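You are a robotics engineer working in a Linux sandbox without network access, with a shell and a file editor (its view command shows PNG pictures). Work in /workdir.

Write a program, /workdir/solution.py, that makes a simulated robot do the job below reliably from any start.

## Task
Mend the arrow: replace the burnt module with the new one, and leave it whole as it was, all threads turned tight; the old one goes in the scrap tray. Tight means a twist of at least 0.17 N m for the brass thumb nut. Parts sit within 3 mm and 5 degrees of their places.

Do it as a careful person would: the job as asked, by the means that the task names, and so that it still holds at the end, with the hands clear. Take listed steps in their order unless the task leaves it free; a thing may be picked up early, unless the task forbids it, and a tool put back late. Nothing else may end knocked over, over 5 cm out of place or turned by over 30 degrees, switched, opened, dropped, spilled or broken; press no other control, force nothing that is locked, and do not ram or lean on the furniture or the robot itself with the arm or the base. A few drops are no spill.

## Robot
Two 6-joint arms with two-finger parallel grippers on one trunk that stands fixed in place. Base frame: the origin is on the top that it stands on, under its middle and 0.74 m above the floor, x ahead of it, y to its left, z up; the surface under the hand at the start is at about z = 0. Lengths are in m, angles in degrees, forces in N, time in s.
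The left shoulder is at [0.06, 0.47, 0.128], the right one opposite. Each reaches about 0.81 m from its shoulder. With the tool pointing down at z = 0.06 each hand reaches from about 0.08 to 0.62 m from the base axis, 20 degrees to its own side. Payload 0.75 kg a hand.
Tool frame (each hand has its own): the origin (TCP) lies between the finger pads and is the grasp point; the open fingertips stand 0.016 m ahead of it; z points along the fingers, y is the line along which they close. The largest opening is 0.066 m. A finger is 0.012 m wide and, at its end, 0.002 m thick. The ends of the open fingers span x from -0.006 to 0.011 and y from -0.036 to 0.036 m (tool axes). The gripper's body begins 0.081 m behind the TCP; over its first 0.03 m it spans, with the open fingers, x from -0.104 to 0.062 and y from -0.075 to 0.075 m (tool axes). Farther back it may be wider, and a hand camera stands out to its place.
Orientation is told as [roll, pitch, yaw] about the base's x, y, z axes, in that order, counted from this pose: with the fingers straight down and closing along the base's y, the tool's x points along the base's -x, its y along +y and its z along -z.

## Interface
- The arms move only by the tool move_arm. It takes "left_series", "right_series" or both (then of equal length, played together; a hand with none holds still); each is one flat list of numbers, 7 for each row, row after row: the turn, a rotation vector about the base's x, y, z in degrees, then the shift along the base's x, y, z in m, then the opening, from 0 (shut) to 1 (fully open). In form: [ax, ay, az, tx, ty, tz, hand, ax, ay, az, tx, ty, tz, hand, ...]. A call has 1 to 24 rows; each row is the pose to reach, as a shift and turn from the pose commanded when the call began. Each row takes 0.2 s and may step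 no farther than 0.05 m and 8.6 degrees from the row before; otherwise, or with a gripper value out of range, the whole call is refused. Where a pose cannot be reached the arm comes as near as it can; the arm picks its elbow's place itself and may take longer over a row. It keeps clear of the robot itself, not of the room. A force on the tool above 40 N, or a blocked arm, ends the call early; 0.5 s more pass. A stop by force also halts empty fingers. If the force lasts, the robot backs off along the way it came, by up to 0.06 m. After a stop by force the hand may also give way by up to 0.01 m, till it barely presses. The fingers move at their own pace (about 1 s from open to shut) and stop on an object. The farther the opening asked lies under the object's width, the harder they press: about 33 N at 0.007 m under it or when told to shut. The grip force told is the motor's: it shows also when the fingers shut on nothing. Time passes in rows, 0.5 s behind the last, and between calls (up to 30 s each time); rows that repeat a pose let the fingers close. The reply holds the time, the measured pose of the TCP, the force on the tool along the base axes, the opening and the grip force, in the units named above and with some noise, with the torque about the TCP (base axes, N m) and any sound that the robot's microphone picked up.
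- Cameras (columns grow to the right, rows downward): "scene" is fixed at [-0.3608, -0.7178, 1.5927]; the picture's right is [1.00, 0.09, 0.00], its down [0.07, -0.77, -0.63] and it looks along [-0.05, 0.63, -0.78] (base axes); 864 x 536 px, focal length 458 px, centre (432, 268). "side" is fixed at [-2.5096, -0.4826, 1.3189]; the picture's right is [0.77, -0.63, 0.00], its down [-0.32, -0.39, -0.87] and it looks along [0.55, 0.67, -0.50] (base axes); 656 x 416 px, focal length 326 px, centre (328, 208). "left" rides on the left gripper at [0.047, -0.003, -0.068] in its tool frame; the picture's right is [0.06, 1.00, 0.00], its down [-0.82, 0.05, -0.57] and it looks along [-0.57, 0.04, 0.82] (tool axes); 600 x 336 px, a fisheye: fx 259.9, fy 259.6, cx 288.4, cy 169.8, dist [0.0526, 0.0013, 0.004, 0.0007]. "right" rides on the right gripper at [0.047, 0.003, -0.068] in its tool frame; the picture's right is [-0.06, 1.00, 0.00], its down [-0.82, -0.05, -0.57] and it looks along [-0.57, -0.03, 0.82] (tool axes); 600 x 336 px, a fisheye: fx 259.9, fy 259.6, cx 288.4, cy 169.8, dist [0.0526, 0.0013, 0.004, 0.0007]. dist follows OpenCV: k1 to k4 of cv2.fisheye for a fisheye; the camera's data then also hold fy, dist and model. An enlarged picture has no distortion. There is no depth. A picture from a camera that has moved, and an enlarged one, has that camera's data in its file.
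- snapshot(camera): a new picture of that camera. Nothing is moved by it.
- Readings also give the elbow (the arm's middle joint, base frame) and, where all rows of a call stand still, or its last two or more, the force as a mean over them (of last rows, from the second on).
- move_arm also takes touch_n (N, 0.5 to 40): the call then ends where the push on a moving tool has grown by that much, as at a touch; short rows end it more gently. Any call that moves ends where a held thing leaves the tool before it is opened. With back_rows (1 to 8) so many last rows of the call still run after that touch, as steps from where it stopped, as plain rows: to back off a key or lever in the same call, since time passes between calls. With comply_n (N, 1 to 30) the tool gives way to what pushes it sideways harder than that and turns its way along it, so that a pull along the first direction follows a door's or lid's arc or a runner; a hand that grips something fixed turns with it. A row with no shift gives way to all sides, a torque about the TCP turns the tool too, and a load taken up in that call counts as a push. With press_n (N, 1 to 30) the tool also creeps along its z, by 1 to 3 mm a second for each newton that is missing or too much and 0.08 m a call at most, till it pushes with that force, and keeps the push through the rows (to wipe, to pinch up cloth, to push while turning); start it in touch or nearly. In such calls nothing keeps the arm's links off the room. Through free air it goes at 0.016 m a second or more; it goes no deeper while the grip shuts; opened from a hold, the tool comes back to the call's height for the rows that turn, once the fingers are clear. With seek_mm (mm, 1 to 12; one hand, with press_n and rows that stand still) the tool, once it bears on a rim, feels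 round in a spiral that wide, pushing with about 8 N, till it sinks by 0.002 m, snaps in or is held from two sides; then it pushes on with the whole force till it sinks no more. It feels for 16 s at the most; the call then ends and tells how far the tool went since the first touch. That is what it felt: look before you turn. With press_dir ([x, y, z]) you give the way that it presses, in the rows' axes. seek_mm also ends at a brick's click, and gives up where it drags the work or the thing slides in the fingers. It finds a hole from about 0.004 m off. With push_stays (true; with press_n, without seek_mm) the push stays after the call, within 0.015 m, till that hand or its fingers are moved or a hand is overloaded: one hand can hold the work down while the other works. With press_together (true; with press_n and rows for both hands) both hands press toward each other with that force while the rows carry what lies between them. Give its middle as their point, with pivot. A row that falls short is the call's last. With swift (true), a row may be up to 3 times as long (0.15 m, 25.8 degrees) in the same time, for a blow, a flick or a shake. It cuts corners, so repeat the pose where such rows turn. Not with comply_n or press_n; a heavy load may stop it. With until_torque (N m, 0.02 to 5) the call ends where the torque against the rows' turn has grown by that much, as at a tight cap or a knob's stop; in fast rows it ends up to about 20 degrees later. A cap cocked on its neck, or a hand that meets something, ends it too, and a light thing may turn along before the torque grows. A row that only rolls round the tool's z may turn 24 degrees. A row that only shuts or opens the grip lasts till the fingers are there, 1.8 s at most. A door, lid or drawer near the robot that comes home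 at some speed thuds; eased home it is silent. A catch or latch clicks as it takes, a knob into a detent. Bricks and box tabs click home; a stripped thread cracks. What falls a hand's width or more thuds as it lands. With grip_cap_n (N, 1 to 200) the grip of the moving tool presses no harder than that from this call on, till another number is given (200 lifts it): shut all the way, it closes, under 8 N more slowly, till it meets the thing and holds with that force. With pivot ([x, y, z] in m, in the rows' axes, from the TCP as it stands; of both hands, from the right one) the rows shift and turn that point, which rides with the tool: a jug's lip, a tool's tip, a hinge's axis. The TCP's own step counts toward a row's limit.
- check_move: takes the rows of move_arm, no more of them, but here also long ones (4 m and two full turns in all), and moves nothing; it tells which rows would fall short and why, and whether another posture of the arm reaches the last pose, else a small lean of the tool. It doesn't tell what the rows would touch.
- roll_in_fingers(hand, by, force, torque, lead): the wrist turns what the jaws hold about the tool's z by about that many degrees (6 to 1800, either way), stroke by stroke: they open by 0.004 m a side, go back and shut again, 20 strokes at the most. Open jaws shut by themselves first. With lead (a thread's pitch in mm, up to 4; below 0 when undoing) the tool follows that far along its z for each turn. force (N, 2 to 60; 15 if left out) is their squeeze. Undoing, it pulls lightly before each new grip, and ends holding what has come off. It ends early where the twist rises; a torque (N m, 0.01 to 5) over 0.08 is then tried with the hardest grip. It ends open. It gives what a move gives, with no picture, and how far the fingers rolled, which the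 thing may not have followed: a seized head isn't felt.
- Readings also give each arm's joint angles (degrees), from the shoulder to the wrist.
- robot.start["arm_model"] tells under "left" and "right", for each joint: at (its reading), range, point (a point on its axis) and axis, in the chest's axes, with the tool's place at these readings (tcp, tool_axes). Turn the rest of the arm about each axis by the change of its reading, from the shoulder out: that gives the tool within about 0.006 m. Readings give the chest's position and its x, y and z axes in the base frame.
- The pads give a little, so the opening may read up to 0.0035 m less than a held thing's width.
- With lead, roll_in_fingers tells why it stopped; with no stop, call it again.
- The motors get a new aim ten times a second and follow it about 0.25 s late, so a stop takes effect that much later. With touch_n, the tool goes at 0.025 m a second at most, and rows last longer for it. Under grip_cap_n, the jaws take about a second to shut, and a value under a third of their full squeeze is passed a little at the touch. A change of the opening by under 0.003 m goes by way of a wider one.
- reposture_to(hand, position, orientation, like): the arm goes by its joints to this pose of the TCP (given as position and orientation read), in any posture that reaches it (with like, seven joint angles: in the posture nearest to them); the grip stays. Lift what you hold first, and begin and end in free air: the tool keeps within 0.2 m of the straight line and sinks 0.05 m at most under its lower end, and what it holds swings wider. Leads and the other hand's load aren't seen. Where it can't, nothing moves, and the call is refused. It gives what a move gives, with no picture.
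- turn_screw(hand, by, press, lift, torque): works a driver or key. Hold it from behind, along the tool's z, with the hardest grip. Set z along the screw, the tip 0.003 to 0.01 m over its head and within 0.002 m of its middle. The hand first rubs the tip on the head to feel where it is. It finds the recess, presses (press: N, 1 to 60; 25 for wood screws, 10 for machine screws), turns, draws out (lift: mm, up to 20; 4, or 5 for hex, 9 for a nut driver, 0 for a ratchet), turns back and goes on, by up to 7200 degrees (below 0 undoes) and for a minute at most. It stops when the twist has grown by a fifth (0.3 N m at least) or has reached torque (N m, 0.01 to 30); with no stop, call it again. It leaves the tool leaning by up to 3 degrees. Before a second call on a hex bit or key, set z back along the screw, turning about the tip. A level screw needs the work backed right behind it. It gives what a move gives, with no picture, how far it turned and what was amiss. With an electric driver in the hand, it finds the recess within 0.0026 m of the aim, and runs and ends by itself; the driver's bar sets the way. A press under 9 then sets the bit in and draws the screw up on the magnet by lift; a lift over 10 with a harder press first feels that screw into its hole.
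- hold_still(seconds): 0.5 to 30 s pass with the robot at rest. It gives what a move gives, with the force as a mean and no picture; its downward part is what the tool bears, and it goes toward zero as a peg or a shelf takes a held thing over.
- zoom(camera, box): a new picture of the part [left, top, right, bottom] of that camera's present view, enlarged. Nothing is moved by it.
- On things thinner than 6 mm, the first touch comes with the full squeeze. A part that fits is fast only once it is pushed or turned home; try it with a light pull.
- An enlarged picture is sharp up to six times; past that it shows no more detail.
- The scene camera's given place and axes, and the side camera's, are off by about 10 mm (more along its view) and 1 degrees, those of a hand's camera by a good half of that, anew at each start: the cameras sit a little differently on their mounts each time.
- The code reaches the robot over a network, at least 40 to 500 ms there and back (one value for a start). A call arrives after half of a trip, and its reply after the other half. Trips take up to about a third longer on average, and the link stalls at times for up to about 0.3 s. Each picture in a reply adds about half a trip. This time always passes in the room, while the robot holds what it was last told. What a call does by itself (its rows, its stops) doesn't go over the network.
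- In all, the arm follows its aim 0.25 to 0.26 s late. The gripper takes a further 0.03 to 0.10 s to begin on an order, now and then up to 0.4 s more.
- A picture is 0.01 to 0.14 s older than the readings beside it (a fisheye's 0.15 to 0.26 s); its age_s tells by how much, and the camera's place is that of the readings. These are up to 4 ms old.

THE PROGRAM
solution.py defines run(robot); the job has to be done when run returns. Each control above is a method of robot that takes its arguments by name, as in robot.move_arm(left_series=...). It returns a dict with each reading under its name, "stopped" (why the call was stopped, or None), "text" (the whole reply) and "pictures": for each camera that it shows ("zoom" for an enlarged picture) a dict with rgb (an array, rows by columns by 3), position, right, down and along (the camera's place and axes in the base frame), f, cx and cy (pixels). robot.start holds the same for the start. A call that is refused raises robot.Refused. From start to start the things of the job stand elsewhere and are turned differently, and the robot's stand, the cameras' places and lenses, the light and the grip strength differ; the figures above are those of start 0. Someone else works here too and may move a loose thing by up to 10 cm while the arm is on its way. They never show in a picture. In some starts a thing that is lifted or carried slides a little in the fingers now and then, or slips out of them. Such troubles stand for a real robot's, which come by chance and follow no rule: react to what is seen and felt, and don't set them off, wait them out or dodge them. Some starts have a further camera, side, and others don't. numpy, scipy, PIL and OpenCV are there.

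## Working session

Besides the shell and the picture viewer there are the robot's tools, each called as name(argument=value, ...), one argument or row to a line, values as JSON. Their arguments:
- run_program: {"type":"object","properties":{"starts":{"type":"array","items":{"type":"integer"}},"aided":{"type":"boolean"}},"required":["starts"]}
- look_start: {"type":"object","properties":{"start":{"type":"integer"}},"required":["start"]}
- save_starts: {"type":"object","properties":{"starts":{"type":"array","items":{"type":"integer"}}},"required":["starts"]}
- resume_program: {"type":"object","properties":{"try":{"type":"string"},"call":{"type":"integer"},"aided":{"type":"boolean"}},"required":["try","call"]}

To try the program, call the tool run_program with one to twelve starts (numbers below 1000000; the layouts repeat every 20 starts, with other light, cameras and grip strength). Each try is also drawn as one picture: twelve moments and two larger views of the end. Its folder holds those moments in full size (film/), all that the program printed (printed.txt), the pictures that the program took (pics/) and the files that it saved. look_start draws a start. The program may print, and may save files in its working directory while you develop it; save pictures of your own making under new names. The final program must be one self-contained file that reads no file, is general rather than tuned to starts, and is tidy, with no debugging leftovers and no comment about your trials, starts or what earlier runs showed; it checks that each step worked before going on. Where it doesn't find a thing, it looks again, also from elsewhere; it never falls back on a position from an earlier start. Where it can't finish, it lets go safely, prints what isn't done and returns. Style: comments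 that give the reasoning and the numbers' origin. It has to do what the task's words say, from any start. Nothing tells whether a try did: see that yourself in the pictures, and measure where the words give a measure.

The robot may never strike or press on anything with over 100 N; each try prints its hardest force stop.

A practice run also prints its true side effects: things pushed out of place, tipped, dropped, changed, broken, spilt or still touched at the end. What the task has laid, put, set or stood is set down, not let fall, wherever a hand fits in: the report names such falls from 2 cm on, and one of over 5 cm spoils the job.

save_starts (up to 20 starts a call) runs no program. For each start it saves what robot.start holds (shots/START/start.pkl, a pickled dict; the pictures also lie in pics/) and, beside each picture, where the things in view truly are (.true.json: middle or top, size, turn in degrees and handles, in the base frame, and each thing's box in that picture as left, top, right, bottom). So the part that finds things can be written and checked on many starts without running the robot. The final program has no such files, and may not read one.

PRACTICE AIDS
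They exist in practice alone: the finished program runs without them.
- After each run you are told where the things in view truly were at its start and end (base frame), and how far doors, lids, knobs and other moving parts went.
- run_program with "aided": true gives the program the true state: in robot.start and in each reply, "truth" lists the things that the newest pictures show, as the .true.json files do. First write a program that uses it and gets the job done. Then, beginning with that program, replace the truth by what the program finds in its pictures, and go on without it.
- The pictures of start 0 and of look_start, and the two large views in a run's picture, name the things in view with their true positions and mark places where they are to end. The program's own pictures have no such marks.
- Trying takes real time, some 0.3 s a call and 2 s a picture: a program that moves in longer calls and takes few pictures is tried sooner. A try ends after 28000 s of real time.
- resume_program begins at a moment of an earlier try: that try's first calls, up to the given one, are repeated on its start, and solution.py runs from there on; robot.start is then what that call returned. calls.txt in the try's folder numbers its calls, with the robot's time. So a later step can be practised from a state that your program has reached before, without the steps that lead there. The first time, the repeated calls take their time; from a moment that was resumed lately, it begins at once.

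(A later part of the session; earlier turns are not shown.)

```bash
cd /workdir/dev; sed -n '/CHECKPOINT 0/,$p' ../runs/053_start715/trace.txt | grep -v "settle" | cut -c1-200 | sed -n '55,190p'
```

```text
[135]   roll 240 -> (128.2,-53.9,65.1,y61.9,t0.7) J6 144.7 lead 0.39 F [-0.6  6.3  0.6] T [ 0.   -0.09 -0.15] op 0.0235 
[140]   fit#70 sign 0.88/128 (157.6,17.8,0.0,y-93.9,t0.3) d=[ 0.05  0.12  0.01 -0.22 -0.22  0.02] s=0.3 
[140]   fit#71 thumb nut 0.86/70 (127.2,-55.1,43.4,y-93.9,t0.4) d=[-0.19  0.06  0.59  0.   -0.07  0.  ] s=0.4 
[140]   off_seat thumb nut [-0.04 -0.19  0.59  0.07  0.01 -0.  ] 
[142] GRIP thumb nut left 0.0235 (127.0,-54.2,64.3,y-177.1,t0.6) 
[142]   nut height 3.21 board (157.6,17.8,0.0,y-93.9,t0.3) 
[143]   roll 239 -> (127.7,-53.1,64.5,y62.0,t0.5) J6 144.8 lead 0.26 F [ 1.9 -7.8  5.7] T [ 0.25 -0.04 -0.1 ] op 0.0235 
[148]   fit#72 sign 0.90/136 (157.6,18.6,-0.1,y-94.0,t0.4) d=[ 0.07  0.79 -0.14 -0.3  -0.23 -0.16] s=0.3 
[148]   fit#73 thumb nut 0.86/70 (127.0,-54.3,43.9,y-94.0,t0.4) d=[-0.19 -0.04  0.62 -0.02 -0.08  0.  ] s=0.4 
[148]   off_seat thumb nut [ 0.06 -0.19  0.62  0.08 -0.01 -0.  ] 
[150] GRIP thumb nut left 0.0235 (127.1,-53.6,64.0,y-177.4,t0.7) 
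[150]   nut height 3.82 board (157.6,18.6,-0.1,y-94.0,t0.4) 
[151]   roll 240 -> (127.3,-53.5,64.6,y61.8,t0.6) J6 144.6 lead 0.19 F [-1.3 11.5  0.9] T [-0.18 -0.21 -0.15] op 0.0235 
[156]   fit#74 sign 0.89/135 (157.0,19.3,-0.1,y-94.2,t0.4) d=[-0.57  0.62 -0.1  -0.36 -0.21 -0.19] s=0.3 
[156]   fit#75 thumb nut 0.84/68 (126.2,-53.5,44.7,y-94.2,t0.4) d=[-0.19 -0.08  0.64  0.01 -0.05  0.  ] s=0.4 
[156]   off_seat thumb nut [ 0.09 -0.18  0.64  0.05  0.01 -0.  ] 
[158] GRIP thumb nut left 0.0235 (125.7,-52.7,64.5,y-177.2,t0.2) 
[158]   nut height 4.47 board (157.0,19.3,-0.1,y-94.2,t0.4) 
[159]   roll 239 -> (127.0,-51.6,65.1,y61.8,t0.2) J6 144.5 lead 0.19 F [ 2.  -4.9  5.4] T [ 0.18  0.05 -0.12] op 0.0235 
[164]   fit#76 sign 0.91/139 (156.7,20.0,-0.0,y-94.3,t0.5) d=[-0.25  0.74 -0.   -0.38 -0.32 -0.09] s=0.3 
[164]   fit#77 thumb nut 0.85/69 (125.8,-52.7,45.4,y-94.3,t0.5) d=[-0.14 -0.14  0.66  0.02 -0.06  0.  ] s=0.4 
[164]   off_seat thumb nut [ 0.15 -0.12  0.66  0.06  0.03  0.  ] 
[171] GRIP thumb nut left 0.0237 (125.6,-52.7,65.4,y-177.2,t0.3) 
[171]   nut height 5.12 board (156.7,20.0,-0.0,y-94.3,t0.5) 
[172]   roll 240 -> (127.5,-52.2,65.7,y62.2,t0.1) J6 144.7 lead 0.46 F [ 1.1 -2.9  3.8] T [ 0.1   0.02 -0.08] op 0.0237 
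[177]   fit#78 sign 0.89/131 (157.2,19.9,0.1,y-94.3,t0.4) d=[ 0.48 -0.19  0.09 -0.38 -0.24 -0.03] s=0.3 
[177]   fit#79 thumb nut 0.88/71 (126.4,-53.1,45.9,y-94.3,t0.4) d=[ 0.   -0.4   0.33  0.07 -0.04  0.  ] s=0.4 
[177]   off_seat thumb nut [ 0.4   0.03  0.33  0.04  0.07 -0.  ] 
[180] GRIP thumb nut left 0.0237 (126.1,-53.3,67.7,y-177.5,t0.4) 
[180]   nut height 5.45 board (157.2,19.9,0.1,y-94.3,t0.4) 
[181]   roll 240 -> (127.0,-52.7,68.7,y61.6,t0.2) J6 144.2 lead 0.71 F [ 0.8 -3.  -0.2] T [-0.05  0.01 -0.12] op 0.0237 
[186]   fit#80 sign 0.91/141 (156.7,19.8,-0.4,y-94.2,t0.4) d=[-0.41 -0.1  -0.44 -0.29 -0.2   0.09] s=0.3 
[186]   fit#81 thumb nut 0.85/69 (126.1,-53.5,45.3,y-94.2,t0.3) d=[-0.05 -0.63  0.03  0.13 -0.03  0.  ] s=0.5 
[186]   off_seat thumb nut [ 0.63  0.    0.03  0.02  0.13 -0.  ] 
[191] GRIP thumb nut left 0.0237 (125.9,-53.0,66.0,y-177.7,t0.7) 
[191]   nut height 5.48 board (156.7,19.8,-0.4,y-94.2,t0.4) 
[192]   roll 240 -> (127.4,-52.8,65.8,y62.3,t0.6) J6 144.7 lead 0.49 F [ 1.3 -7.1  6.7] T [ 0.27  0.11 -0.08] op 0.0235 
[195]   fit#82 thumb nut 0.80/40 (127.1,-54.3,52.5,y145.8,t0.9) d=[-0.03  0.4   0.68  1.39 -0.62  0.01] s=0.9 
[195]   fit#83 thumb nut 0.79/41 (127.3,-53.8,52.0,y145.8,t1.8) d=[ 0.09  0.97  0.17  2.89 -0.83 -0.01] s=1.0 
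[195]   held True [  0.03   0.16 -20.05] tilt 1.2 
[195]   fit#84 sign 0.87/176 (157.2,19.9,-0.1,y-94.2,t0.2) d=[ 0.45  0.1  -0.06 -0.24 -0.04  0.09] s=0.3 
[195]   over_seat [   1.46    0.48   12.24    0.27    0.96 -120.01] 
[197]   STOP stopped in row 8 (left hand): the held thing left the tool; the commanded pose is now the measured one
[197] Trying again: the thumb nut slipped out of the fingers.
[200] RECOVER None 
[201] travel left (159.8,-43.2,110.0,y61.9,t0.0) miss [ 0.47 -0.49 -4.29  0.65  0.12 -0.06] q [ 79.  37.  59.  -3.  89. 141.] sag [ 0.01 -1.3  -0.38  0.03 -0.26  0.1 ] 
[202]   fit#91 thumb nut 0.76/51 (141.9,-73.7,52.7,y-163.7,t90.0) d=[ 3.38 -6.36  0.14 -0.01  0.03  1.47] s=1.0 
[202] FOUND thumb nut (141.9,-73.7,52.7,y-163.7,t90.0) back 0.405 <4s>
[202] plan thumb nut 80 places -> None 
[202] plan thumb nut 80 places -> left (-8.7,-0.0,7.0,y137.8,t90.0) 
[203] travel left (137.3,-68.5,101.0,y-48.5,t0.0) miss [ 0.19  0.66 -0.18 -0.13  0.02  0.37] q [81. 41. 51. -3. 91. 34.] sag [ 0.06 -0.99 -0.98  0.03  0.15 -0.22] 
[204]   fit#94 thumb nut 0.95/75 (142.3,-74.0,53.0,y122.1,t90.0) d=[ 0.4  -0.32  0.46  0.01  0.01 -0.46] s=0.9 
[206]   fit#95 thumb nut 0.92/73 (142.3,-74.0,53.2,y146.7,t90.0) d=[-0.01  0.04  0.61  0.    0.01  0.59] s=0.8 
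[208]   fit#96 thumb nut 0.91/72 (142.0,-73.9,53.3,y127.4,t90.0) d=[-0.28  0.09  0.8   0.03  0.02 -0.69] s=0.6 
[209] GRIP thumb nut left 0.0232 (137.4,-68.3,59.5,y-48.9,t0.2) 
[211]   fit#97 thumb nut 0.95/40 (142.3,-73.5,68.6,y83.4,t89.6) d=[ 0.05 -0.13 -0.44 -0.07 -0.07  0.06] s=0.9 
[211]   held True [ 7.4  -0.08 -6.59] tilt 89.8 
[212]   STOP stopped in row 10 (left hand): the held thing left the tool; the commanded pose is now the measured one
[212] Trying again: the thumb nut slipped out of the fingers.
[215] RECOVER None 
[216] travel left (215.8,-28.6,110.0,y-48.7,t0.0) miss [-0.58  0.03 -6.78  0.91  0.2   0.  ] q [72. 37. 59. -3. 89. 24.] sag [-0.06 -1.44 -0.62  0.05 -0.17 -0.14] 
[217]   fit#100 thumb nut 0.48/38 (317.5,-172.2,5.4,y39.6,t0.3) d=[ 1.54 -6.24  1.92 -0.22 -0.14 -0.39] s=2.9 
[217]   fit#101 thumb nut 0.51/40 (317.3,-171.4,7.2,y43.7,t4.1) d=[ 1.34 -5.42  7.16 -1.96 -3.64  3.61] s=5.1 
[217]   fit#103 thumb nut 0.55/44 (304.0,-173.8,16.1,y-25.2,t90.0) d=[ 0.03 -2.31  0.36 -0.03 -0.05  4.82] s=3.2 
[217]   fit#104 thumb nut 0.56/44 (304.3,-174.2,14.7,y33.7,t87.2) d=[ 0.39 -2.74  2.39  1.5  -2.4   3.59] s=5.2 
[217]   fit#105 thumb nut 0.41/33 (317.3,-82.9,16.3,y-29.8,t89.9) d=[ 2.4  -1.64  0.56 -0.04 -0.07  0.61] s=2.4 
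[217]   fit#106 thumb nut 0.52/41 (317.8,-82.7,16.5,y-6.6,t84.1) d=[ 2.86 -1.44  4.2  -0.96 -5.81  5.71] s=5.1 
[218] travel left (260.0,446.6,220.0,y0.0,t0.0) miss [-2.39 -1.42  5.1  -0.13 -1.55 -0.22] q [  7. -31. 120.  -3.  94.   7.] sag [-0.61  0.04 -0.63  0.11 -0.08 -0.47] 
[219] travel right (309.7,-169.8,110.0,y71.3,t0.0) miss [ 0.23 -0.35 -4.27 -0.8   0.66 -0.26] q [ 50.  11. 100.   4.  70. -18.] sag [ 0.02 -0.98 -0.42  0.07 -0.46 -0.14] 
[221] travel right (310.4,-81.7,110.0,y71.3,t0.0) miss [-0.44  0.68 -2.49 -0.04  0.02 -0.02] q [ 57.  23.  81.   4.  75. -11.] sag [-0.07 -1.19 -0.57  0.07 -0.14 -0.25] 
[222]   fit#115 thumb nut 0.59/41 (146.7,-3.6,10.2,y59.9,t0.3) d=[ 4.69 -3.62 -1.77 -0.16 -0.2  -0.14] s=2.5 
[222]   fit#116 thumb nut 0.64/47 (139.6,1.3,2.4,y64.2,t4.8) d=[-2.39  1.33  2.36 -1.38  4.59  4.09] s=4.5 
[222]   fit#119 thumb nut 0.43/27 (138.1,-5.5,12.2,y59.2,t86.7) d=[ 0.58 -0.18 -0.09  2.8  -1.85  5.37] s=5.2 
[223] travel right (260.0,-446.4,220.0,y0.0,t0.0) miss [-1.64 -0.12  5.02  0.26 -1.53  0.23] q [  6. -31. 119.   4.  90.   9.] sag [-0.01  0.18 -0.53  0.07  0.    0.05] 
[225] travel left (146.7,-3.6,110.0,y-138.7,t0.0) miss [  1.79   5.65 -12.49   1.36   0.35   0.15] q [ 79.  27.  77.  -3.  81. -59.] sag [ 0.01 -0.37 -1.92  0.07  0.62 -0.07] 
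[226]   fit#125 thumb nut 0.63/50 (144.6,-12.6,23.7,y30.9,t89.9) d=[ 3.57  3.39 -0.51  0.06 -0.09 -0.64] s=1.4 
[226]   fit#126 thumb nut 0.65/51 (141.9,-16.3,14.5,y177.4,t83.5) d=[ 0.89 -0.26  2.2   0.09  6.47 -3.71] s=4.5 
[226]   fit#127 thumb nut 0.45/33 (301.7,-81.9,16.4,y-57.4,t90.0) d=[ 0.56 -2.7   0.63 -0.08 -0.06 -6.12] s=2.7 
[226]   fit#128 thumb nut 0.45/33 (301.9,-82.1,16.2,y-38.9,t89.6) d=[ 0.77 -2.93  3.86 -0.3  -0.42 -6.05] s=4.9 
[227] travel left (151.6,-12.7,110.0,y-18.6,t0.0) miss [-0.52 -2.89  0.47 -0.08  0.02 -0.27] q [79. 29. 71. -3. 84. 60.] sag [ 0.01 -0.89 -0.97  0.03  0.26  0.1 ] 
[228]   fit#133 thumb nut 0.51/40 (155.2,-14.8,0.6,y30.9,t1.8) d=[-0.78 -2.83  0.61 -1.53  1.02  0.95] s=3.3 
[228]   fit#134 thumb nut 0.43/34 (150.7,-12.0,24.7,y2.4,t89.9) d=[ 1.71 -0.01  0.45  0.   -0.06 -0.05] s=1.6 
[228]   fit#135 thumb nut 0.61/48 (151.3,-11.0,12.1,y-2.5,t76.5) d=[  2.33   0.98  -0.21  -0.28 -13.5   -2.54] s=3.8 
[228]   fit#136 thumb nut 0.49/38 (315.3,-84.3,15.7,y108.0,t90.0) d=[ 1.3   0.67 -0.03  0.02  0.   14.13] s=3.0 
[228]   fit#137 thumb nut 0.60/48 (314.0,-81.4,13.3,y-93.4,t74.0) d=[  0.02   3.6    1.04 -16.02   0.5   -3.16] s=5.2 
[229] travel left (260.0,446.6,220.0,y0.0,t0.0) miss [-2.29  0.29  5.45 -0.01 -0.96 -0.05] q [  6. -31. 120.  -3.  95.   7.] sag [-0.09  0.21 -0.97  0.14 -0.18  0.05] 
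[230] travel right (313.6,-77.5,110.0,y101.2,t0.0) miss [ 0.31  1.59 -9.79 -1.15  0.57 -0.  ] q [ 57.  25.  79.   4.  77. -41.] sag [ 0.07 -1.29 -0.1   0.18 -0.43 -0.12] 
[232] travel right (260.0,-446.4,220.0,y0.0,t0.0) miss [-1.22  1.08  2.9   0.38 -1.24  0.34] q [  7. -31. 119.   4.  90.   9.] sag [-0.04 -0.2  -0.28 -0.05 -0.07  0.11] 
[235] travel left (157.7,-12.0,110.0,y131.2,t0.0) miss [ -0.73  -0.62 -11.12   1.12   0.26   0.1 ] q [  78.   30.   72.   -3.   83. -150.] sag [ 0.04 -1.17 -0.45  0.08 -0.15  0.09] 
[236]   fit#148 thumb nut 0.43/34 (150.0,-10.8,11.7,y31.3,t0.0) d=[ 2.02 -0.81 -0.28 -0.02 -0.03  1.34] s=1.6 
[236]   fit#149 thumb nut 0.49/39 (148.6,-7.9,-0.3,y27.1,t4.8) d=[ 0.6   2.13 -0.32 -3.18 -3.64 -2.95] s=3.9 
[236]   fit#150 thumb nut 0.91/72 (144.6,-12.0,24.3,y-21.9,t90.0) d=[ 5.59 -2.04  0.1  -0.02 -0.05  0.43] s=1.2 
[236]   fit#152 thumb nut 0.77/61 (139.9,92.8,2.7,y162.9,t71.2) d=[13.45 -1.82 -9.62 12.53 15.25 44.28] s=4.6 
[236] FOUND thumb nut (144.6,-12.0,24.3,y-21.9,t90.0) back 0.405 <26s>
[236] plan thumb nut 80 places -> None 
[236] plan thumb nut 80 places -> right (-8.9,2.3,7.0,y75.0,t90.0) 
[239] travel left (260.0,446.6,220.0,y0.0,t0.0) miss [-2.83  0.64  2.61 -0.2  -1.07  0.09] q [  6. -31. 120.  -3.  94.   7.] sag [ 0.21  0.14 -0.83  0.01  0.    0.17] 
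[240] travel right (151.5,-9.6,72.1,y90.4,t15.0) miss [-2.13 -0.93 -9.69 -1.14  0.41 -0.06] q [80. 38. 66.  1. 91. -7.] sag [-0.05 -1.17 -0.52 -0.21 -0.15 -0.21] 
[241]   fit#153 thumb nut 0.62/50 (145.9,-11.6,24.3,y4.1,t89.8) d=[ 1.36  0.44  0.07  0.01 -0.16 -0.45] s=1.2 
[241]   fit#154 thumb nut 0.87/69 (146.0,-12.3,26.0,y33.3,t86.8) d=[ 1.42 -0.23  1.65  2.07 -3.12  0.76] s=1.6 
[243]   fit#155 thumb nut 0.59/47 (146.0,-11.8,24.7,y16.5,t90.0) d=[ 0.01  0.47  0.44  0.01 -0.03 -2.03] s=1.1 
[243]   fit#156 thumb nut 0.90/70 (146.3,-12.3,25.9,y23.0,t85.1) d=[ 0.28 -0.05 -0.12  0.04 -1.74 -0.52] s=1.5 
[246]   fit#157 thumb nut 0.62/48 (145.2,-11.9,25.3,y21.8,t89.9) d=[-1.07  0.41  1.1   0.03 -0.08 -0.92] s=0.8 
[246]   fit#158 thumb nut 0.84/66 (146.1,-12.1,25.6,y14.2,t83.2) d=[-0.19  0.18 -0.28 -0.2  -1.84 -1.57] s=0.9 
[249] GRIP thumb nut right 0.0133 (151.3,-10.0,35.1,y87.4,t15.3) 
[251]   fit#159 thumb nut 1.00/16 (145.0,-12.2,42.8,y15.1,t83.2) d=[-0.11  0.89  0.2   0.03 -0.02  0.04] s=0.9 
[251]   held False [-0.06  7.   -9.04] tilt 89.6 
[252] travel right (279.9,2.5,51.0,y90.4,t15.4) miss [-0.45  0.39  4.28  0.08 -0.11 -0.02] q [ 67.  51.  44.  -3.  99. -20.] sag [-0.08 -1.15 -0.56  0.04  0.   -0.24] 
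[253]   fit#160 thumb nut 1.00/16 (272.5,0.9,47.2,y17.4,t89.9) d=[-0.08  0.57  0.6  -0.04 -0.01  0.02] s=0.9 
[253]   held False [-0.06  7.   -9.04] tilt 89.6 
[255]   set_down 6.3 -> (280.3,3.2,21.6,y90.8,t15.2) F [ 2.4  9.1 10.9] load (273.4,0.7,12.9,y58.8,t89.8) 
[259]   fit#162 thumb nut 0.82/65 (273.3,29.6,13.1,y38.6,t89.9) d=[-0.21 28.85  0.76  0.1  -0.13 -0.45] s=1.2 
[261] travel right (260.0,-446.4,220.0,y0.0,t0.0) miss [-2.73 -0.52  6.24  0.17 -1.44  0.1 ] q [  6. -31. 119.   4.  90.  10.] sag [-0.09 -0.06 -0.65  0.07  0.14 -0.02] 
[262] travel left (280.3,29.7,110.0,y0.5,t0.0) miss [ -6.11   1.13 -13.21   1.65   0.87  -0.61] q [64. 30. 72. -3. 84. 64.] sag [-0.11 -0.81 -0.96  0.07 -0.19  0.07] 
[263]   fit#163 thumb nut 0.87/69 (273.0,29.2,12.2,y-64.7,t90.0) d=[-0.25 -0.41 -0.11 -0.01 -0.01  0.94] s=1.2 
[263] FOUND thumb nut (273.0,29.2,12.2,y-64.7,t90.0) back 0.405 
[263] plan thumb nut 80 places -> left (-10.7,-0.0,12.8,y180.0,t50.0) <6s>
[265] travel left (285.8,29.5,56.7,y-178.7,t40.0) miss [ 1.19 -1.39 -3.44 -0.09 -0.45  0.33] q [  51.   51.   52.   29.  106. -127.] sag [-0.14 -1.04 -0.96  0.16  0.49  0.03] 
[266]   fit#164 thumb nut 0.75/59 (271.6,28.1,13.4,y-155.0,t89.9) d=[-1.43 -1.09  1.13 -0.02  0.05  0.71] s=0.8 
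[266]   fit#165 thumb nut 0.81/64 (271.2,28.1,13.1,y-5.6,t90.0) d=[-1.79 -1.06  0.78 -0.   -0.02 -0.43] s=0.8 
[269]   fit#166 thumb nut 0.80/64 (271.7,28.3,13.2,y0.4,t90.0) d=[ 0.07  0.16  0.9   0.   -0.03 -1.48] s=0.7 
[274]   fit#167 thumb nut 0.75/61 (271.6,28.4,13.3,y-165.8,t90.0) d=[-0.12  0.16  0.98 -0.    0.02  2.29] s=0.5 
[278] GRIP thumb nut left 0.0235 (283.7,29.0,23.4,y-177.4,t39.5) 
[280]   fit#168 thumb nut 0.85/40 (272.1,28.7,30.9,y-73.7,t90.0) d=[ 0.33 -0.08 -0.33  0.   -0.12 -0.04] s=0.8 
[280]   held True [  2.52   0.12 -15.58] tilt 50.4 
[282] travel left (334.0,45.9,48.3,y136.1,t32.4) miss [ 1.41  0.48  6.33 -0.71  0.02  0.66] q [  60.   19.  106.  -24.   29. -146.] sag [-0.07 -0.71 -0.79 -0.13  0.05  0.44] 
[283]   fit#169 thumb nut 0.87/41 (339.9,41.9,40.5,y-43.1,t17.4) d=[ 0.05  0.11  0.27 -0.12 -0.08  0.02] s=1.0 
[283]   held True [  2.4    0.   -15.33] tilt 50.2 
[285]   set_down 5.7 -> (336.0,42.2,19.4,y136.4,t33.0) F [-0.5  1.6  6.8] load (340.5,37.7,5.3,y-43.7,t17.2) 
[289]   fit#170 thumb nut 0.49/43 (342.4,35.2,1.7,y-43.5,t0.1) d=[ 0.44 -1.12  1.67 -0.07 -0.02  0.  ] s=0.9 
[289]   fit#171 thumb nut 0.46/40 (342.4,35.2,1.8,y-50.6,t0.1) d=[ 0.44 -1.13  1.75 -0.05 -0.02 -7.05] s=0.9 
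[290] travel left (342.0,36.4,110.0,y166.5,t0.0) miss [-0.12  0.37  0.17 -0.   -0.11 -0.14] q [  57.   34.   62.   -3.   87. -137.] sag [-0.03 -0.96 -0.93 -0.09  0.12  0.01] 
[291]   fit#172 thumb nut 0.93/74 (342.4,34.8,0.2,y-44.7,t0.0) d=[ 0.43 -1.52  0.19 -0.04  0.02 -1.11] s=1.2 
[291] FOUND thumb nut (342.4,34.9,14.2,y135.3,t0.0) back 0.405 
[291] plan thumb nut 80 places -> left (4.5,0.0,-6.4,y0.0,t30.0) <8s>
[292] travel left (339.2,38.0,48.0,y135.4,t30.0) miss [ 2.96 -1.08  4.72 -0.34 -0.24  0.31] q [  59.   21.  101.  -19.   33. -152.] sag [-0.03 -0.77 -0.35 -0.09 -0.26  0.01] 
```

```bash
cd /workdir/dev; sed -n '/CHECKPOINT 0/,$p' ../runs/053_start715/trace.txt | grep -v "settle" | cut -c1-200 | sed -n '190,290p'; cat sf2.py; cat off.py
```

```text
[292] travel left (339.2,38.0,48.0,y135.4,t30.0) miss [ 2.96 -1.08  4.72 -0.34 -0.24  0.31] q [  59.   21.  101.  -19.   33. -152.] sag [-0.03 -0.77 -0.35 -0.09 -0.26  0.01] 
[293] Trying again: the thumb nut was moved.
[294] RECOVER None 
[295] travel left (342.4,34.8,110.0,y165.5,t0.0) miss [-0.82 -0.81  0.13 -0.2  -0.14 -0.24] q [  57.   35.   62.   -3.   87. -138.] sag [-0.16 -0.95 -1.05  0.07  0.38  0.09] 
[296]   fit#175 thumb nut 0.90/72 (342.9,34.8,14.1,y135.8,t0.0) d=[ 0.46 -0.07  0.09  0.01  0.01  0.5 ] s=1.1 
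[296] FOUND thumb nut (342.9,34.8,14.1,y135.8,t0.0) back 0.405 
[296] plan thumb nut 80 places -> left (4.5,0.0,-6.4,y0.0,t30.0) <9s>
[297] travel left (339.7,37.9,47.9,y135.8,t30.0) miss [ 3.08 -1.38  2.51 -0.25 -0.05  0.28] q [  60.   22.  101.  -19.   33. -152.] sag [-0.16 -0.95 -0.36 -0.19  0.06  0.29] 
[298] Trying again: the thumb nut was moved.
[299] RECOVER None 
[300] travel left (342.9,34.8,110.0,y166.2,t0.0) miss [ 1.41  0.55  0.87  0.02 -0.06 -0.34] q [  56.   35.   61.   -3.   88. -137.] sag [-0.02 -1.17 -0.51  0.38 -0.17  0.27] 
[301]   fit#178 thumb nut 0.93/74 (342.9,34.7,14.3,y136.5,t0.0) d=[ 0.06 -0.04  0.28  0.01  0.04  0.63] s=1.2 
[301] FOUND thumb nut (342.9,34.7,14.3,y136.5,t0.0) back 0.405 
[301] plan thumb nut 80 places -> left (4.5,0.0,-6.4,y0.0,t30.0) <8s>
[302] travel left (339.7,37.8,48.1,y136.5,t30.0) miss [ 1.08  1.67  0.54 -0.35  0.19  0.83] q [  60.   22.  102.  -20.   33. -150.] sag [-0.02 -0.96 -0.78  0.49 -0.02 -0.18] 
[303] Trying again: the thumb nut was moved.
[304] RECOVER None 
[305] travel left (342.9,34.7,110.0,y167.8,t0.0) miss [ 1.81  1.29 -1.34  0.38 -0.58  0.01] q [  57.   35.   61.   -3.   88. -135.] sag [-0.04 -1.04 -0.83  0.26  0.08  0.26] 
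[306]   fit#181 thumb nut 0.91/73 (342.9,34.7,14.1,y136.9,t0.0) d=[-0.06 -0.04  0.08  0.01  0.04  0.38] s=1.2 
[306] FOUND thumb nut (342.9,34.7,14.1,y136.9,t0.0) back 0.405 
[306] plan thumb nut 80 places -> left (4.5,0.0,-6.4,y0.0,t30.0) <7s>
[307] travel left (339.6,37.8,47.9,y136.9,t30.0) miss [ 3.08 -0.59  2.41 -0.36  0.09  0.67] q [  60.   22.  101.  -20.   33. -149.] sag [-0.04 -1.04 -0.29  0.04 -0.2   0.26] 
[308] Trying again: the thumb nut was moved.
[309] RECOVER None 
[310] travel left (342.9,34.7,110.0,y167.9,t0.0) miss [ 1.25 -0.26 -0.79  0.23 -0.32  0.14] q [  57.   35.   61.   -3.   88. -135.] sag [-0.09 -1.43 -0.2   0.22 -0.35 -0.  ] 
[311]   fit#184 thumb nut 0.90/72 (342.8,34.6,14.2,y136.6,t0.0) d=[-0.06 -0.07  0.17  0.    0.04 -0.25] s=1.2 
[311] FOUND thumb nut (342.8,34.6,14.2,y136.6,t0.0) back 0.405 
[311] plan thumb nut 80 places -> left (4.5,0.0,-6.4,y0.0,t30.0) <8s>
[312] travel left (339.6,37.7,48.0,y136.6,t30.0) miss [ 0.81  1.91  3.41 -0.49  0.03  0.5 ] q [  60.   21.  102.  -20.   33. -150.] sag [-0.09 -0.79 -0.62  0.08 -0.2  -0.  ] 
[313] Trying again: the thumb nut was moved.
[314] RECOVER None 
[315] travel left (342.8,34.6,110.0,y167.3,t0.0) miss [ 2.07  0.7  -1.13  0.01 -0.43  0.24] q [  57.   35.   61.   -3.   87. -136.] sag [-0.   -0.84 -1.1   0.07  0.2   0.12] 
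[316]   fit#187 thumb nut 0.91/73 (343.1,34.4,14.3,y136.7,t0.0) d=[ 0.29 -0.2   0.25  0.    0.03  0.05] s=1.2 
[316] FOUND thumb nut (343.1,34.4,14.3,y136.7,t0.0) back 0.405 
[316] plan thumb nut 80 places -> left (4.5,0.0,-6.4,y0.0,t30.0) <8s>
[317] travel left (339.8,37.5,48.1,y136.7,t30.0) miss [ 2.16 -2.41  2.92 -0.37 -0.09  0.13] q [  60.   22.  101.  -20.   33. -150.] sag [-0.   -0.84 -0.41 -0.21 -0.02  0.33] 
[318] Trying again: the thumb nut was moved.
[319] RECOVER None 
[320] travel left (343.1,34.4,110.0,y166.8,t0.0) miss [ 0.97  0.6  -1.74  0.05 -0.28  0.17] q [  57.   35.   61.   -3.   87. -136.] sag [ 0.02 -0.92 -1.25  0.16  0.52  0.13] 
[321]   fit#190 thumb nut 0.89/71 (342.9,34.6,14.1,y136.4,t0.0) d=[-0.18  0.16  0.12  0.01  0.04 -0.29] s=1.2 
[321] FOUND thumb nut (342.9,34.6,14.1,y136.4,t0.0) back 0.405 
[321] plan thumb nut 80 places -> left (4.5,0.0,-6.4,y0.0,t30.0) <8s>
[322] travel left (339.7,37.7,48.0,y136.4,t30.0) miss [ 1.94 -3.08  4.18 -0.37  0.01  0.36] q [  60.   22.  101.  -19.   33. -151.] sag [ 0.02 -0.92 -0.27 -0.16 -0.1   0.13] 
[323] Trying again: the thumb nut was moved.
[324] RECOVER None 
[325] travel left (342.9,34.6,110.0,y166.7,t0.0) miss [-0.75 -0.54  0.27 -0.34  0.17 -0.4 ] q [  57.   35.   61.   -2.   88. -137.] sag [ 0.05 -1.06 -0.89  0.01  0.13  0.25] 
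[326]   fit#193 thumb nut 0.93/74 (342.7,34.7,14.1,y136.8,t0.0) d=[-0.24  0.1   0.11  0.02  0.04  0.44] s=1.2 
[326] FOUND thumb nut (342.7,34.7,14.1,y136.8,t0.0) back 0.405 
[326] plan thumb nut 80 places -> left (4.5,0.0,-6.4,y0.0,t30.0) <9s>
[327] travel left (339.4,37.7,48.0,y136.8,t30.0) miss [ 2.22 -1.05  4.11 -0.45 -0.13  0.36] q [  60.   22.  101.  -20.   33. -150.] sag [ 0.05 -0.84 -0.47 -0.1  -0.07  0.25] 
Traceback (most recent call last):
  File "solution.py", line 2100, in g
    try: f(job)
         ~^^^^^
  File "solution.py", line 1783, in undo_nut
    self.park(self.nut)
    ~~~~~~~~~^^^^^^^^^^
  File "solution.py", line 1606, in park
    self.bring(thing, places, lambda arm: self.put_down(arm, places()), self.arms)
    ~~~~~~~~~~^^^^^^^^^^^^^^^^^^^^^^^^^^^^^^^^^^^^^^^^^^^^^^^^^^^^^^^^^^^^^^^^^^^^
  File "solution.py", line 1599, in bring
    return self.persist(action, 10)
           ~~~~~~~~~~~~^^^^^^^^^^^^
  File "solution.py", line 1202, in persist
    return action(attempt)
  File "solution.py", line 1597, in action
    return put(holder or self.take(thing, places, arms, leans))
                         ~~~~~~~~~^^^^^^^^^^^^^^^^^^^^^^^^^^^^
  File "solution.py", line 1581, in take
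    arm = self.pick(thing, *choice)
  File "solution.py", line 1526, in pick
    self.approach(arm, thing, grasp, opening)
    ~~~~~~~~~~~~~^^^^^^^^^^^^^^^^^^^^^^^^^^^^
  File "solution.py", line 1506, in approach
    raise Moved(f'the {thing.name} was moved')
<run_path>.Moved: the thumb nut was moved
[329] RECOVER None 
[332] travel left (260.0,446.6,220.0,y0.0,t0.0) miss [-0.64  1.92  5.05  0.27 -1.24  0.56] q [  6. -31. 120.  -3.  94.   7.] sag [ 0.16 -0.01 -0.91 -0.1  -0.01  0.23] 
[332] Stopped: the thumb nut was moved. Not done: taking off the thumb nut; taking off the hood; putting the burnt module in the scrap tray; fitting the new module; putting the hood back; tightening t
exec(open('/workdir/dev/off.py').read())
import sys,glob,os
run=os.path.basename(glob.glob(f'/workdir/runs/{sys.argv[1]}*')[0])
L=readlog(run); F=pickle.load(open(f'/workdir/runs/{run}/fits.pkl','rb')); ims=[]
for i in sys.argv[2:]:
    f=F[int(i)]; v=fitview(L,f); hid=[b for b in f['hiders'] if distance(f['guess'][None,:3,3],[b])[0]>-.003]
    ims.append(overlay(v,f['fit'],thing_of(f).model,1.5,text=f"#{i} c{f['call']} {f['thing']} {f['share']:.2f}/{f['count']}",hidden_by=hid))
save('fit',tile(ims,2))
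import glob,os,pickle
for f in ('a_base','b_vision','c_things','d_arm','e_job','f_steps','dbg'): exec(open('/workdir/dev/'+f+'.py').read())
_w=open('/workdir/dev/devwrap.py').read()
exec(_w[_w.index('_THINGS='):_w.index('def truth')]); exec(_w[_w.index('def ps('):_w.index('def _wrap')]); _Job=Job
U=np.array([1000]*3+[57.3]*3)
def state(run,step):
    d=glob.glob(f'/workdir/runs/{run}*')[0]
    return _restore(None,pickle.load(open(f'{d}/step{step}.pkl','rb')))
```

```bash
cd /workdir/dev; cat b_vision.py
```

```text
# ---------------------------------------------------------------- pictures

LIGHT, YELLOW, BLUE, RED, SOOT = range(5)       # the channels in which edges are sought


def ramp(values, low, high):
    """0 at `low`, 1 at `high`. All limits on colours are shares of the bench's brightness, and lie
    between the values that a thing and its surroundings have in the pictures."""
    return np.clip((values - low) / (high - low), 0, 1).astype(np.float32)


class View:
    """One picture with its lens. `pose` (camera in the world) and `masked` (pixels covered
    by the fingers) are filled in by the arm that took it."""

    def __init__(self, data, white=None):
        self.focal = np.array([data['f'], data.get('fy', data['f'])])
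        self.middle = np.array([data['cx'], data['cy']]) - 0.5
        self.dist = data.get('dist')
        self.pose = frame(orthonormal([data['right'], data['down'], data['along']]), data['position'])
        rgb = data['rgb'].astype(np.float32)
        self.size = np.array(rgb.shape[1::-1])
        self.masked, self.doubt = np.zeros(rgb.shape[:2], bool), np.zeros(6)
        if white is None:
            # The pale bench fills most of the brighter part of a wide view, so it serves as the
            # white reference against exposure and colour cast.
            grey = rgb.mean(2)
            low, high = np.percentile(grey, [72, 92])
            white = np.maximum(np.median(rgb[(grey >= low) & (grey <= high)], axis=0), 20)
        self.white, self.rgb = white, rgb / np.float32(white)
        r, g, b = self.rgb.transpose(2, 0, 1)
        light = (r + g + b) / 3
        # Soot is darker than the bench, and neither bluish like the board nor red like the tray.
        bluish = cv2.GaussianBlur(b - r, (0, 0), 0.7) / (light + 0.05)
        soot = ramp(light, 0.75, 0.45) * ramp(bluish, 0.14, 0) * ramp(r - g, 0.2, 0.1)
        self.channels = np.stack([light, (r + g) / 2 - b, b - r, r - g, soot])

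    def project(self, points):
        """Pixels of points that are given in the camera's frame."""
        xy, z = points[..., :2], points[..., 2]
        if self.dist is None:
            scale = 1 / np.maximum(z, 1e-4)
        else:
            r = np.linalg.norm(xy, axis=-1) + 1e-12
            t = np.arctan2(r, z)
            scale = t * np.polyval([*self.dist[::-1], 1], t * t) / r
        return xy * scale[..., None] * self.focal + self.middle

    def pixels(self, points):
        return self.project(apply(inverse(self.pose), points))

    def shows(self, pixels):
        inside = ((pixels > 3) & (pixels < self.size - 4)).all(-1)
        if self.dist is not None:       # a fisheye's picture is black beyond about 67 degrees
            inside &= np.linalg.norm((pixels - self.middle) / self.focal, axis=-1) < 1.17
        i = np.clip(np.round(pixels), 0, self.size - 1).astype(int)
        return inside & ~self.masked[i[..., 1], i[..., 0]]

    def sample(self, channel, pixels):
        where = [np.broadcast_to(channel, pixels.shape[:-1]), pixels[..., 1], pixels[..., 0]]
        return map_coordinates(self.channels, where, order=1, mode='nearest')


# An edge model is a table with one row for each point on an edge: its place (3), the edge's
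# direction (3), a direction across it (3), and its look (3). The look is a channel, whether that
# rises (+1) or falls (-1) across the edge or may do either (0), and the least step that counts.

def edge(a, b, across, look, step=2 * MM):
    a, b = np.array(a, float), np.array(b, float)
    count = max(2, int(norm(b - a) / step) + 1)
    rest = np.r_[(b - a) / norm(b - a), across, look]
    return np.hstack([np.linspace(a, b, count), np.tile(rest, (count, 1))])


def circle(radius, count):
    t = np.arange(count) * 2 * np.pi / count
    return radius * np.c_[np.cos(t), np.sin(t), 0 * t]


def ring(centre, radius, look, count):
    out = circle(1, count)
    return np.hstack([np.array(centre) + radius * out, np.cross([0, 0, 1], out), out, np.tile(look, (count, 1))])


def bar_outline(eye, a, b, section, look, step=2 * MM):
    """The two outline edges, seen from `eye`, of a convex section that runs from a to b."""
    a, b, section = np.array(a, float), np.array(b, float), np.array(section, float)
    along = (b - a) / norm(b - a)
    rays = a + section - eye
    rays -= np.outer(rays @ along, along)
    ahead = rays.mean(0)
    bearing = np.arctan2(rays @ np.cross(along, ahead), rays @ ahead)
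    return np.vstack([edge(a + section[i], b + section[i], way * np.cross(along, rays[i]) / norm(rays[i]), look, step)
                      for i, way in ((bearing.argmax(), 1), (bearing.argmin(), -1))])


def outline(eye, corners, look, count=70):
    """The outline of a convex body with these corners, seen from `eye`."""
    rays = corners - eye
    ahead = np.clip(0, rays.min(0), rays.max(0)) + 1e-6 * rays.mean(0)
    right = np.cross(ahead, [0.6, 0.7, 0.1])
    plane = np.c_[rays @ right * norm(ahead), rays @ np.cross(ahead, right)] / (rays @ ahead)[:, None]
    hull = cv2.convexHull(np.float32(plane / abs(plane).max() * 1000), returnPoints=False)[:, 0]
    loop = rays[np.r_[hull, hull[0]]]
    far = np.linalg.norm(loop, axis=1)
    reached = np.r_[0, np.cumsum(np.linalg.norm(np.diff(loop / far[:, None], axis=0), axis=1))]
    i, part = np.divmod(np.interp((np.arange(count) + 0.5) / count * reached[-1], reached, np.arange(len(loop))), 1)
    i = i.astype(int)
    sides = loop[i + 1] - loop[i]
    along = sides / np.linalg.norm(sides, axis=1, keepdims=True)
    points = loop[i] + sides * part[:, None]
    return np.hstack([eye + points, along, np.cross(along, points) / far[i, None], np.tile(look, (count, 1))])


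def rounded(width, length, radius, z, count=5):
    """The corners of a level oblong with rounded corners."""
    quarter = np.linspace(0, np.pi / 2, count)
    arc = [width / 2 - radius, length / 2 - radius, z] + radius * np.c_[np.cos(quarter), np.sin(quarter), 0 * quarter]
    return np.vstack([arc * [x, y, 1] for x in (1, -1) for y in (1, -1)])


def behind_box(eye, points, pose, size, margin=0.0):
    """Which points a box (standing on the origin of `pose`) hides from the eye; not those on its near faces."""
    back = inverse(pose @ shift(z=size[2] / 2))
    eye, half = apply(back, eye), np.array(size) / 2 + margin
    rays = apply(back, points) - eye
    rays[abs(rays) < 1e-9] = 1e-9
    a, b = (-half - eye) / rays, (half - eye) / rays
    enter, leave = np.minimum(a, b).max(1), np.maximum(a, b).min(1)
    return (enter < leave) & (leave > 0) & ((1 - enter) * np.linalg.norm(rays, axis=1) > 4 * MM)


def edge_normals(view, pose, rows):
    """Where the rows fall in the picture, with unit vectors along and across each edge."""
    points = apply(pose, rows[:, :3])
    pixels = view.project(points)
    along, across = (view.project(points + 1e-4 * rows[:, i:i + 3] @ pose[:3, :3].T) - pixels for i in (3, 6))
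    along /= np.linalg.norm(along, axis=1, keepdims=True) + 1e-12
    normal = along[:, ::-1] * [-1, 1]
    normal *= np.where((normal * across).sum(1) < 0, -1, 1)[:, None]
    return pixels, along, normal


def seek_edges(view, pose, rows, reach):
    """For each row, the likeliest step in the picture within about `reach` pixels of it."""
    pixels, along, normal = edge_normals(view, pose, rows)
    steps = np.arange(-int(1.5 * reach) - 3, int(1.5 * reach) + 4.0)
    spots = (pixels[:, None, None] + normal[:, None, None] * steps[:, None, None]
             + along[:, None, None] * np.array([-1.5, 0, 1.5])[:, None])
    profile = view.sample(rows[:, 9, None, None], spots).mean(2)
    slope = profile[:, 2:] - profile[:, :-2]
    sign = np.where(rows[:, 10:11] == 0, np.sign(slope[:, 1:-1]), rows[:, 10:11])
    left, top, right = slope[:, :-2] * sign, slope[:, 1:-1] * sign, slope[:, 2:] * sign
    strength = np.clip((left + right) / rows[:, 11:] - 0.5, 0, 1) * (top >= right) * (top > left)
    score = strength * np.sqrt(np.maximum(top, 0)) * np.exp(-0.5 * (steps[2:-2] / reach) ** 2)
    best = np.arange(len(rows)), score.argmax(1)
    left, top, right = left[best], top[best], right[best]
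    offset = steps[best[1] + 2] + np.clip(0.5 * (left - right) / np.minimum(left - 2 * top + right, -1e-9), -0.5, 0.5)
    return pixels + normal * offset[:, None], normal, strength[best]


class Fit:
    """A model's pose in the world, as found in pictures. `share` is the part of its visible
    edge points that lie on an edge, and `count` their number."""

    def __init__(self, pose, share, count, covariance):
        self.pose, self.share, self.count, self.covariance = pose, share, count, covariance


def visible_rows(view, model, pose, hidden_by):
    rows = model(apply(inverse(pose), view.pose[:3, 3]))
    points = apply(pose, rows[:, :3])
    keep = view.shows(view.pixels(points))
    for box in hidden_by:
        keep &= ~behind_box(view.pose[:3, 3], points, *box, margin=1.0 * MM)
    return rows[keep]


def search(view, model, guess, doubt, hidden_by, seed):
    """Draw poses round a guess, keep those whose edges have most contrast, and draw anew round
    them, ever more finely. This takes a fit past the wrong edges that lie near the right ones."""
    draw, mean, to_camera = np.random.default_rng(seed), np.zeros(6), inverse(view.pose)
    spread, weight = doubt, np.linalg.inv(doubt)
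    for _ in range(9):
        rows = visible_rows(view, model, guess @ nudge(mean), hidden_by)
        rows = rows[::len(rows) // 110 + 1]
        if len(rows) < 5:
            break
        x = mean + draw.standard_normal((700, 6)) @ np.linalg.cholesky(spread).T
        moved = np.einsum('kij,nj->kni', Rotation.from_rotvec(x[:, 3:]).as_matrix(), rows[:, :3]) + x[:, None, :3]
        pixels = view.project(apply(to_camera @ guess, moved))
        normal = edge_normals(view, to_camera @ guess @ nudge(mean), rows)[2]
        width = max(0.5 * np.median((pixels * normal).sum(2).std(0)), 0.006 * view.focal[0])
        blurred = np.array([cv2.blur(c, (2 * int(width * 0.7) + 1,) * 2) for c in view.channels])
        outer, inner = (np.clip(np.round(pixels + way * width * normal), 0, view.size - 1).astype(int)
                        for way in (1, -1))
        channel = rows[:, 9].astype(int)
        step = blurred[channel, outer[..., 1], outer[..., 0]] - blurred[channel, inner[..., 1], inner[..., 0]]
        step = np.where(rows[:, 10] == 0, abs(step) / 2, step * rows[:, 10])
        score = (np.clip(step / rows[:, 11], -1, 2) * view.shows(pixels)).mean(1) - 0.004 * ((x @ weight) * x).sum(1)
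        best = x[np.argsort(-score)[:35]]
        mean, spread = best.mean(0), np.cov(best.T) + 0.15 * spread
        if width <= 0.006 * view.focal[0]:
            break
    return mean


def fit_edges(shots, guess, doubt, x, hidden_by):
    """Move a model from the pose `guess` nudged by x until its edges lie on those of the pictures."""
    prior = np.linalg.inv(doubt)
    for angle in (0.025, 0.015, 0.009, 0.006, 0.006):     # how far off edges are sought, in radians
        pose, found = guess @ nudge(x), []
        for view, model in shots:
            rows, to_camera = visible_rows(view, model, pose, hidden_by), inverse(view.pose)
            if len(rows):
                found.append((view, to_camera, rows, *seek_edges(view, to_camera @ pose, rows, angle * view.focal[0])))
        if not found:
            return Fit(guess, 0.0, 0, doubt)

        def misses(six):        # in radians, so that enlarged pictures count alike
            moved = guess @ nudge(six)
            return np.concatenate([((view.project(apply(to_camera @ moved, rows[:, :3])) - spot) * normal).sum(1)
                                   / view.focal[0] for view, to_camera, rows, spot, normal, _ in found])

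        strength = np.concatenate([f[-1] for f in found])
        miss = misses(x)
        slopes = np.stack([misses(x + 1e-6 * unit) - miss for unit in np.eye(6)], 1) / 1e-6
        for k in range(5):
            scale = max(0.002, angle / (1.5 + k))
            # Neighbouring points err together, so five of them count as one.
            weight = strength / (1 + (miss / scale) ** 2) ** 2 / scale ** 2 / 5
            information = slopes.T @ (slopes * weight[:, None]) + prior
            change = -np.linalg.solve(information, slopes.T @ (weight * miss) + prior @ x)
            x, miss = x + change, miss + slopes @ change
    good = (abs(miss) < 0.004) & (strength > 0.2)       # that is one pixel of a hand camera
    return Fit(guess @ nudge(x), good.mean(), int(good.sum()), np.linalg.inv(information))


def locate(shots, guess, axes, freedom, hidden_by=(), tries=3):
    """The best fit of a model near a guess.

    shots: pairs of a view and a model (a function of the eye's place in the model's frame), all
    taken from one place; freedom: how far the thing may be from the guess, along and about the
    axes of the pose `axes`; hidden_by: (pose, size) of boxes that may stand in the way."""
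    view, model = shots[0]
    doubt = 1e-10 * np.eye(6)
    for pivot, sigmas in ((axes, freedom), (view.pose, view.doubt)):
        pivot = inverse(guess) @ pivot
        turn = pivot[:3, :3]
        lever = np.block([[turn, np.cross(pivot[:3, 3], turn.T).T], [np.zeros((3, 3)), turn]]) * sigmas
        doubt += lever @ lever.T
    fits = [fit_edges(shots, guess, doubt, np.zeros(6), hidden_by)]
    for seed in range(tries):
        if seed and max(fit.share for fit in fits) > 0.9:
            break
        fits.append(fit_edges(shots, guess, doubt, search(view, model, guess, doubt, hidden_by, seed), hidden_by))
    return max(fits, key=lambda fit: fit.share * fit.count)


def grid(*axes):
    return np.stack(np.meshgrid(*axes, indexing='ij'), -1).reshape(-1, len(axes))


# The outline of one finger in the tool's frame, y counted outward from its pad. It was
# triangulated from pictures at several openings: the outer edge on the camera's side, the tip,
# and the pad's edge on the far side.
FINGER_BACK = np.array([(8.4, 1.55, 16), (14.29, 15.16, -14)]) * MM
FINGER_TIP = np.array([(8.4, -0.05, 16), (-1.4, -0.1, 16)]) * MM
FINGER_FAR = np.array([(-1.4, -0.14, 16), (-16.14, 4.02, -24)]) * MM
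FINGER_ZOOM = [135, 30, 465, 336]        # the part of a hand's picture that shows those edges
# A generous polygon round all that a finger covers in its hand's picture.
FINGER_COVER = np.array([(-2.5, -1, 16), (9.5, -1, 17), (9.5, 2, 17), (17, 17, -17), (25, 17, -30), (25, 120, -30),
                         (0, 120, -90), (-40, 7, -90)]) * MM


def on_finger(points, way, opening):
    return (points + [0, opening / 2, 0]) * [1, way, 1]


def finger_model(opening):
    rows = []
    for way in (1, -1):
        for ends, part, out, step in ((FINGER_BACK, (0.05, 0.9), (1, 0, 0), 1.2),
                                      (FINGER_TIP, (0.2, 0.8), (0, -way, 0), 0.5),
                                      (FINGER_FAR, (0.05, 1.0), (0, -way, 0), 1.5)):
            a, b = on_finger(ends, way, opening)
            rows.append(edge(a + (b - a) * part[0], a + (b - a) * part[1], out, (LIGHT, 1, 0.1), step * MM))
    return lambda eye: np.vstack(rows)


def find_mount(pictures, told):
    """The camera's true pose in the tool's frame, from (view, opening) pairs that show the bare
    fingers. The told mount is off by some 5 mm and half a degree."""
    shots = []
    for view, opening in pictures:
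        view.pose, view.doubt, view.masked = told, np.zeros(6), np.zeros_like(view.masked)
        shots.append((view, finger_model(opening)))
    fit = locate(shots, np.eye(4), told, amounts(7, 7, 7, 0.7, 0.7, 0.7), tries=5)
    return inverse(fit.pose) @ told, fit


def mask_fingers(view, mount, opening):
    mask = np.zeros(view.masked.shape, np.uint8)
    for way in (1, -1):
        corners = on_finger(FINGER_COVER, way, opening)
        border = np.vstack([np.linspace(a, b, 12) for a, b in zip(corners, np.roll(corners, -1, 0))])
        pixels = np.clip(view.project(apply(inverse(mount), border)), -5000, 5000)
        cv2.fillPoly(mask, [pixels.round().astype(np.int32)], 1)
    view.masked = mask > 0
```

```bash
cd /workdir/dev; python3 sf2.py 053_start717 62 64 66 72 && cp pics/fit.png pics/fit_a.png; python3 sf2.py 053_start715 170 172 173 174; ls -la pics/fit*.png
```

```text
cp: cannot stat 'pics/fit.png': No such file or directory
ls: cannot access 'pics/fit*.png': No such file or directory
```

View /workdir/dev/pics/fit_a.png

```text
The path /workdir/dev/pics/fit_a.png does not exist. Please provide a valid path.
```

View /workdir/dev/pics/fit.png

```text
The path /workdir/dev/pics/fit.png does not exist. Please provide a valid path.
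```

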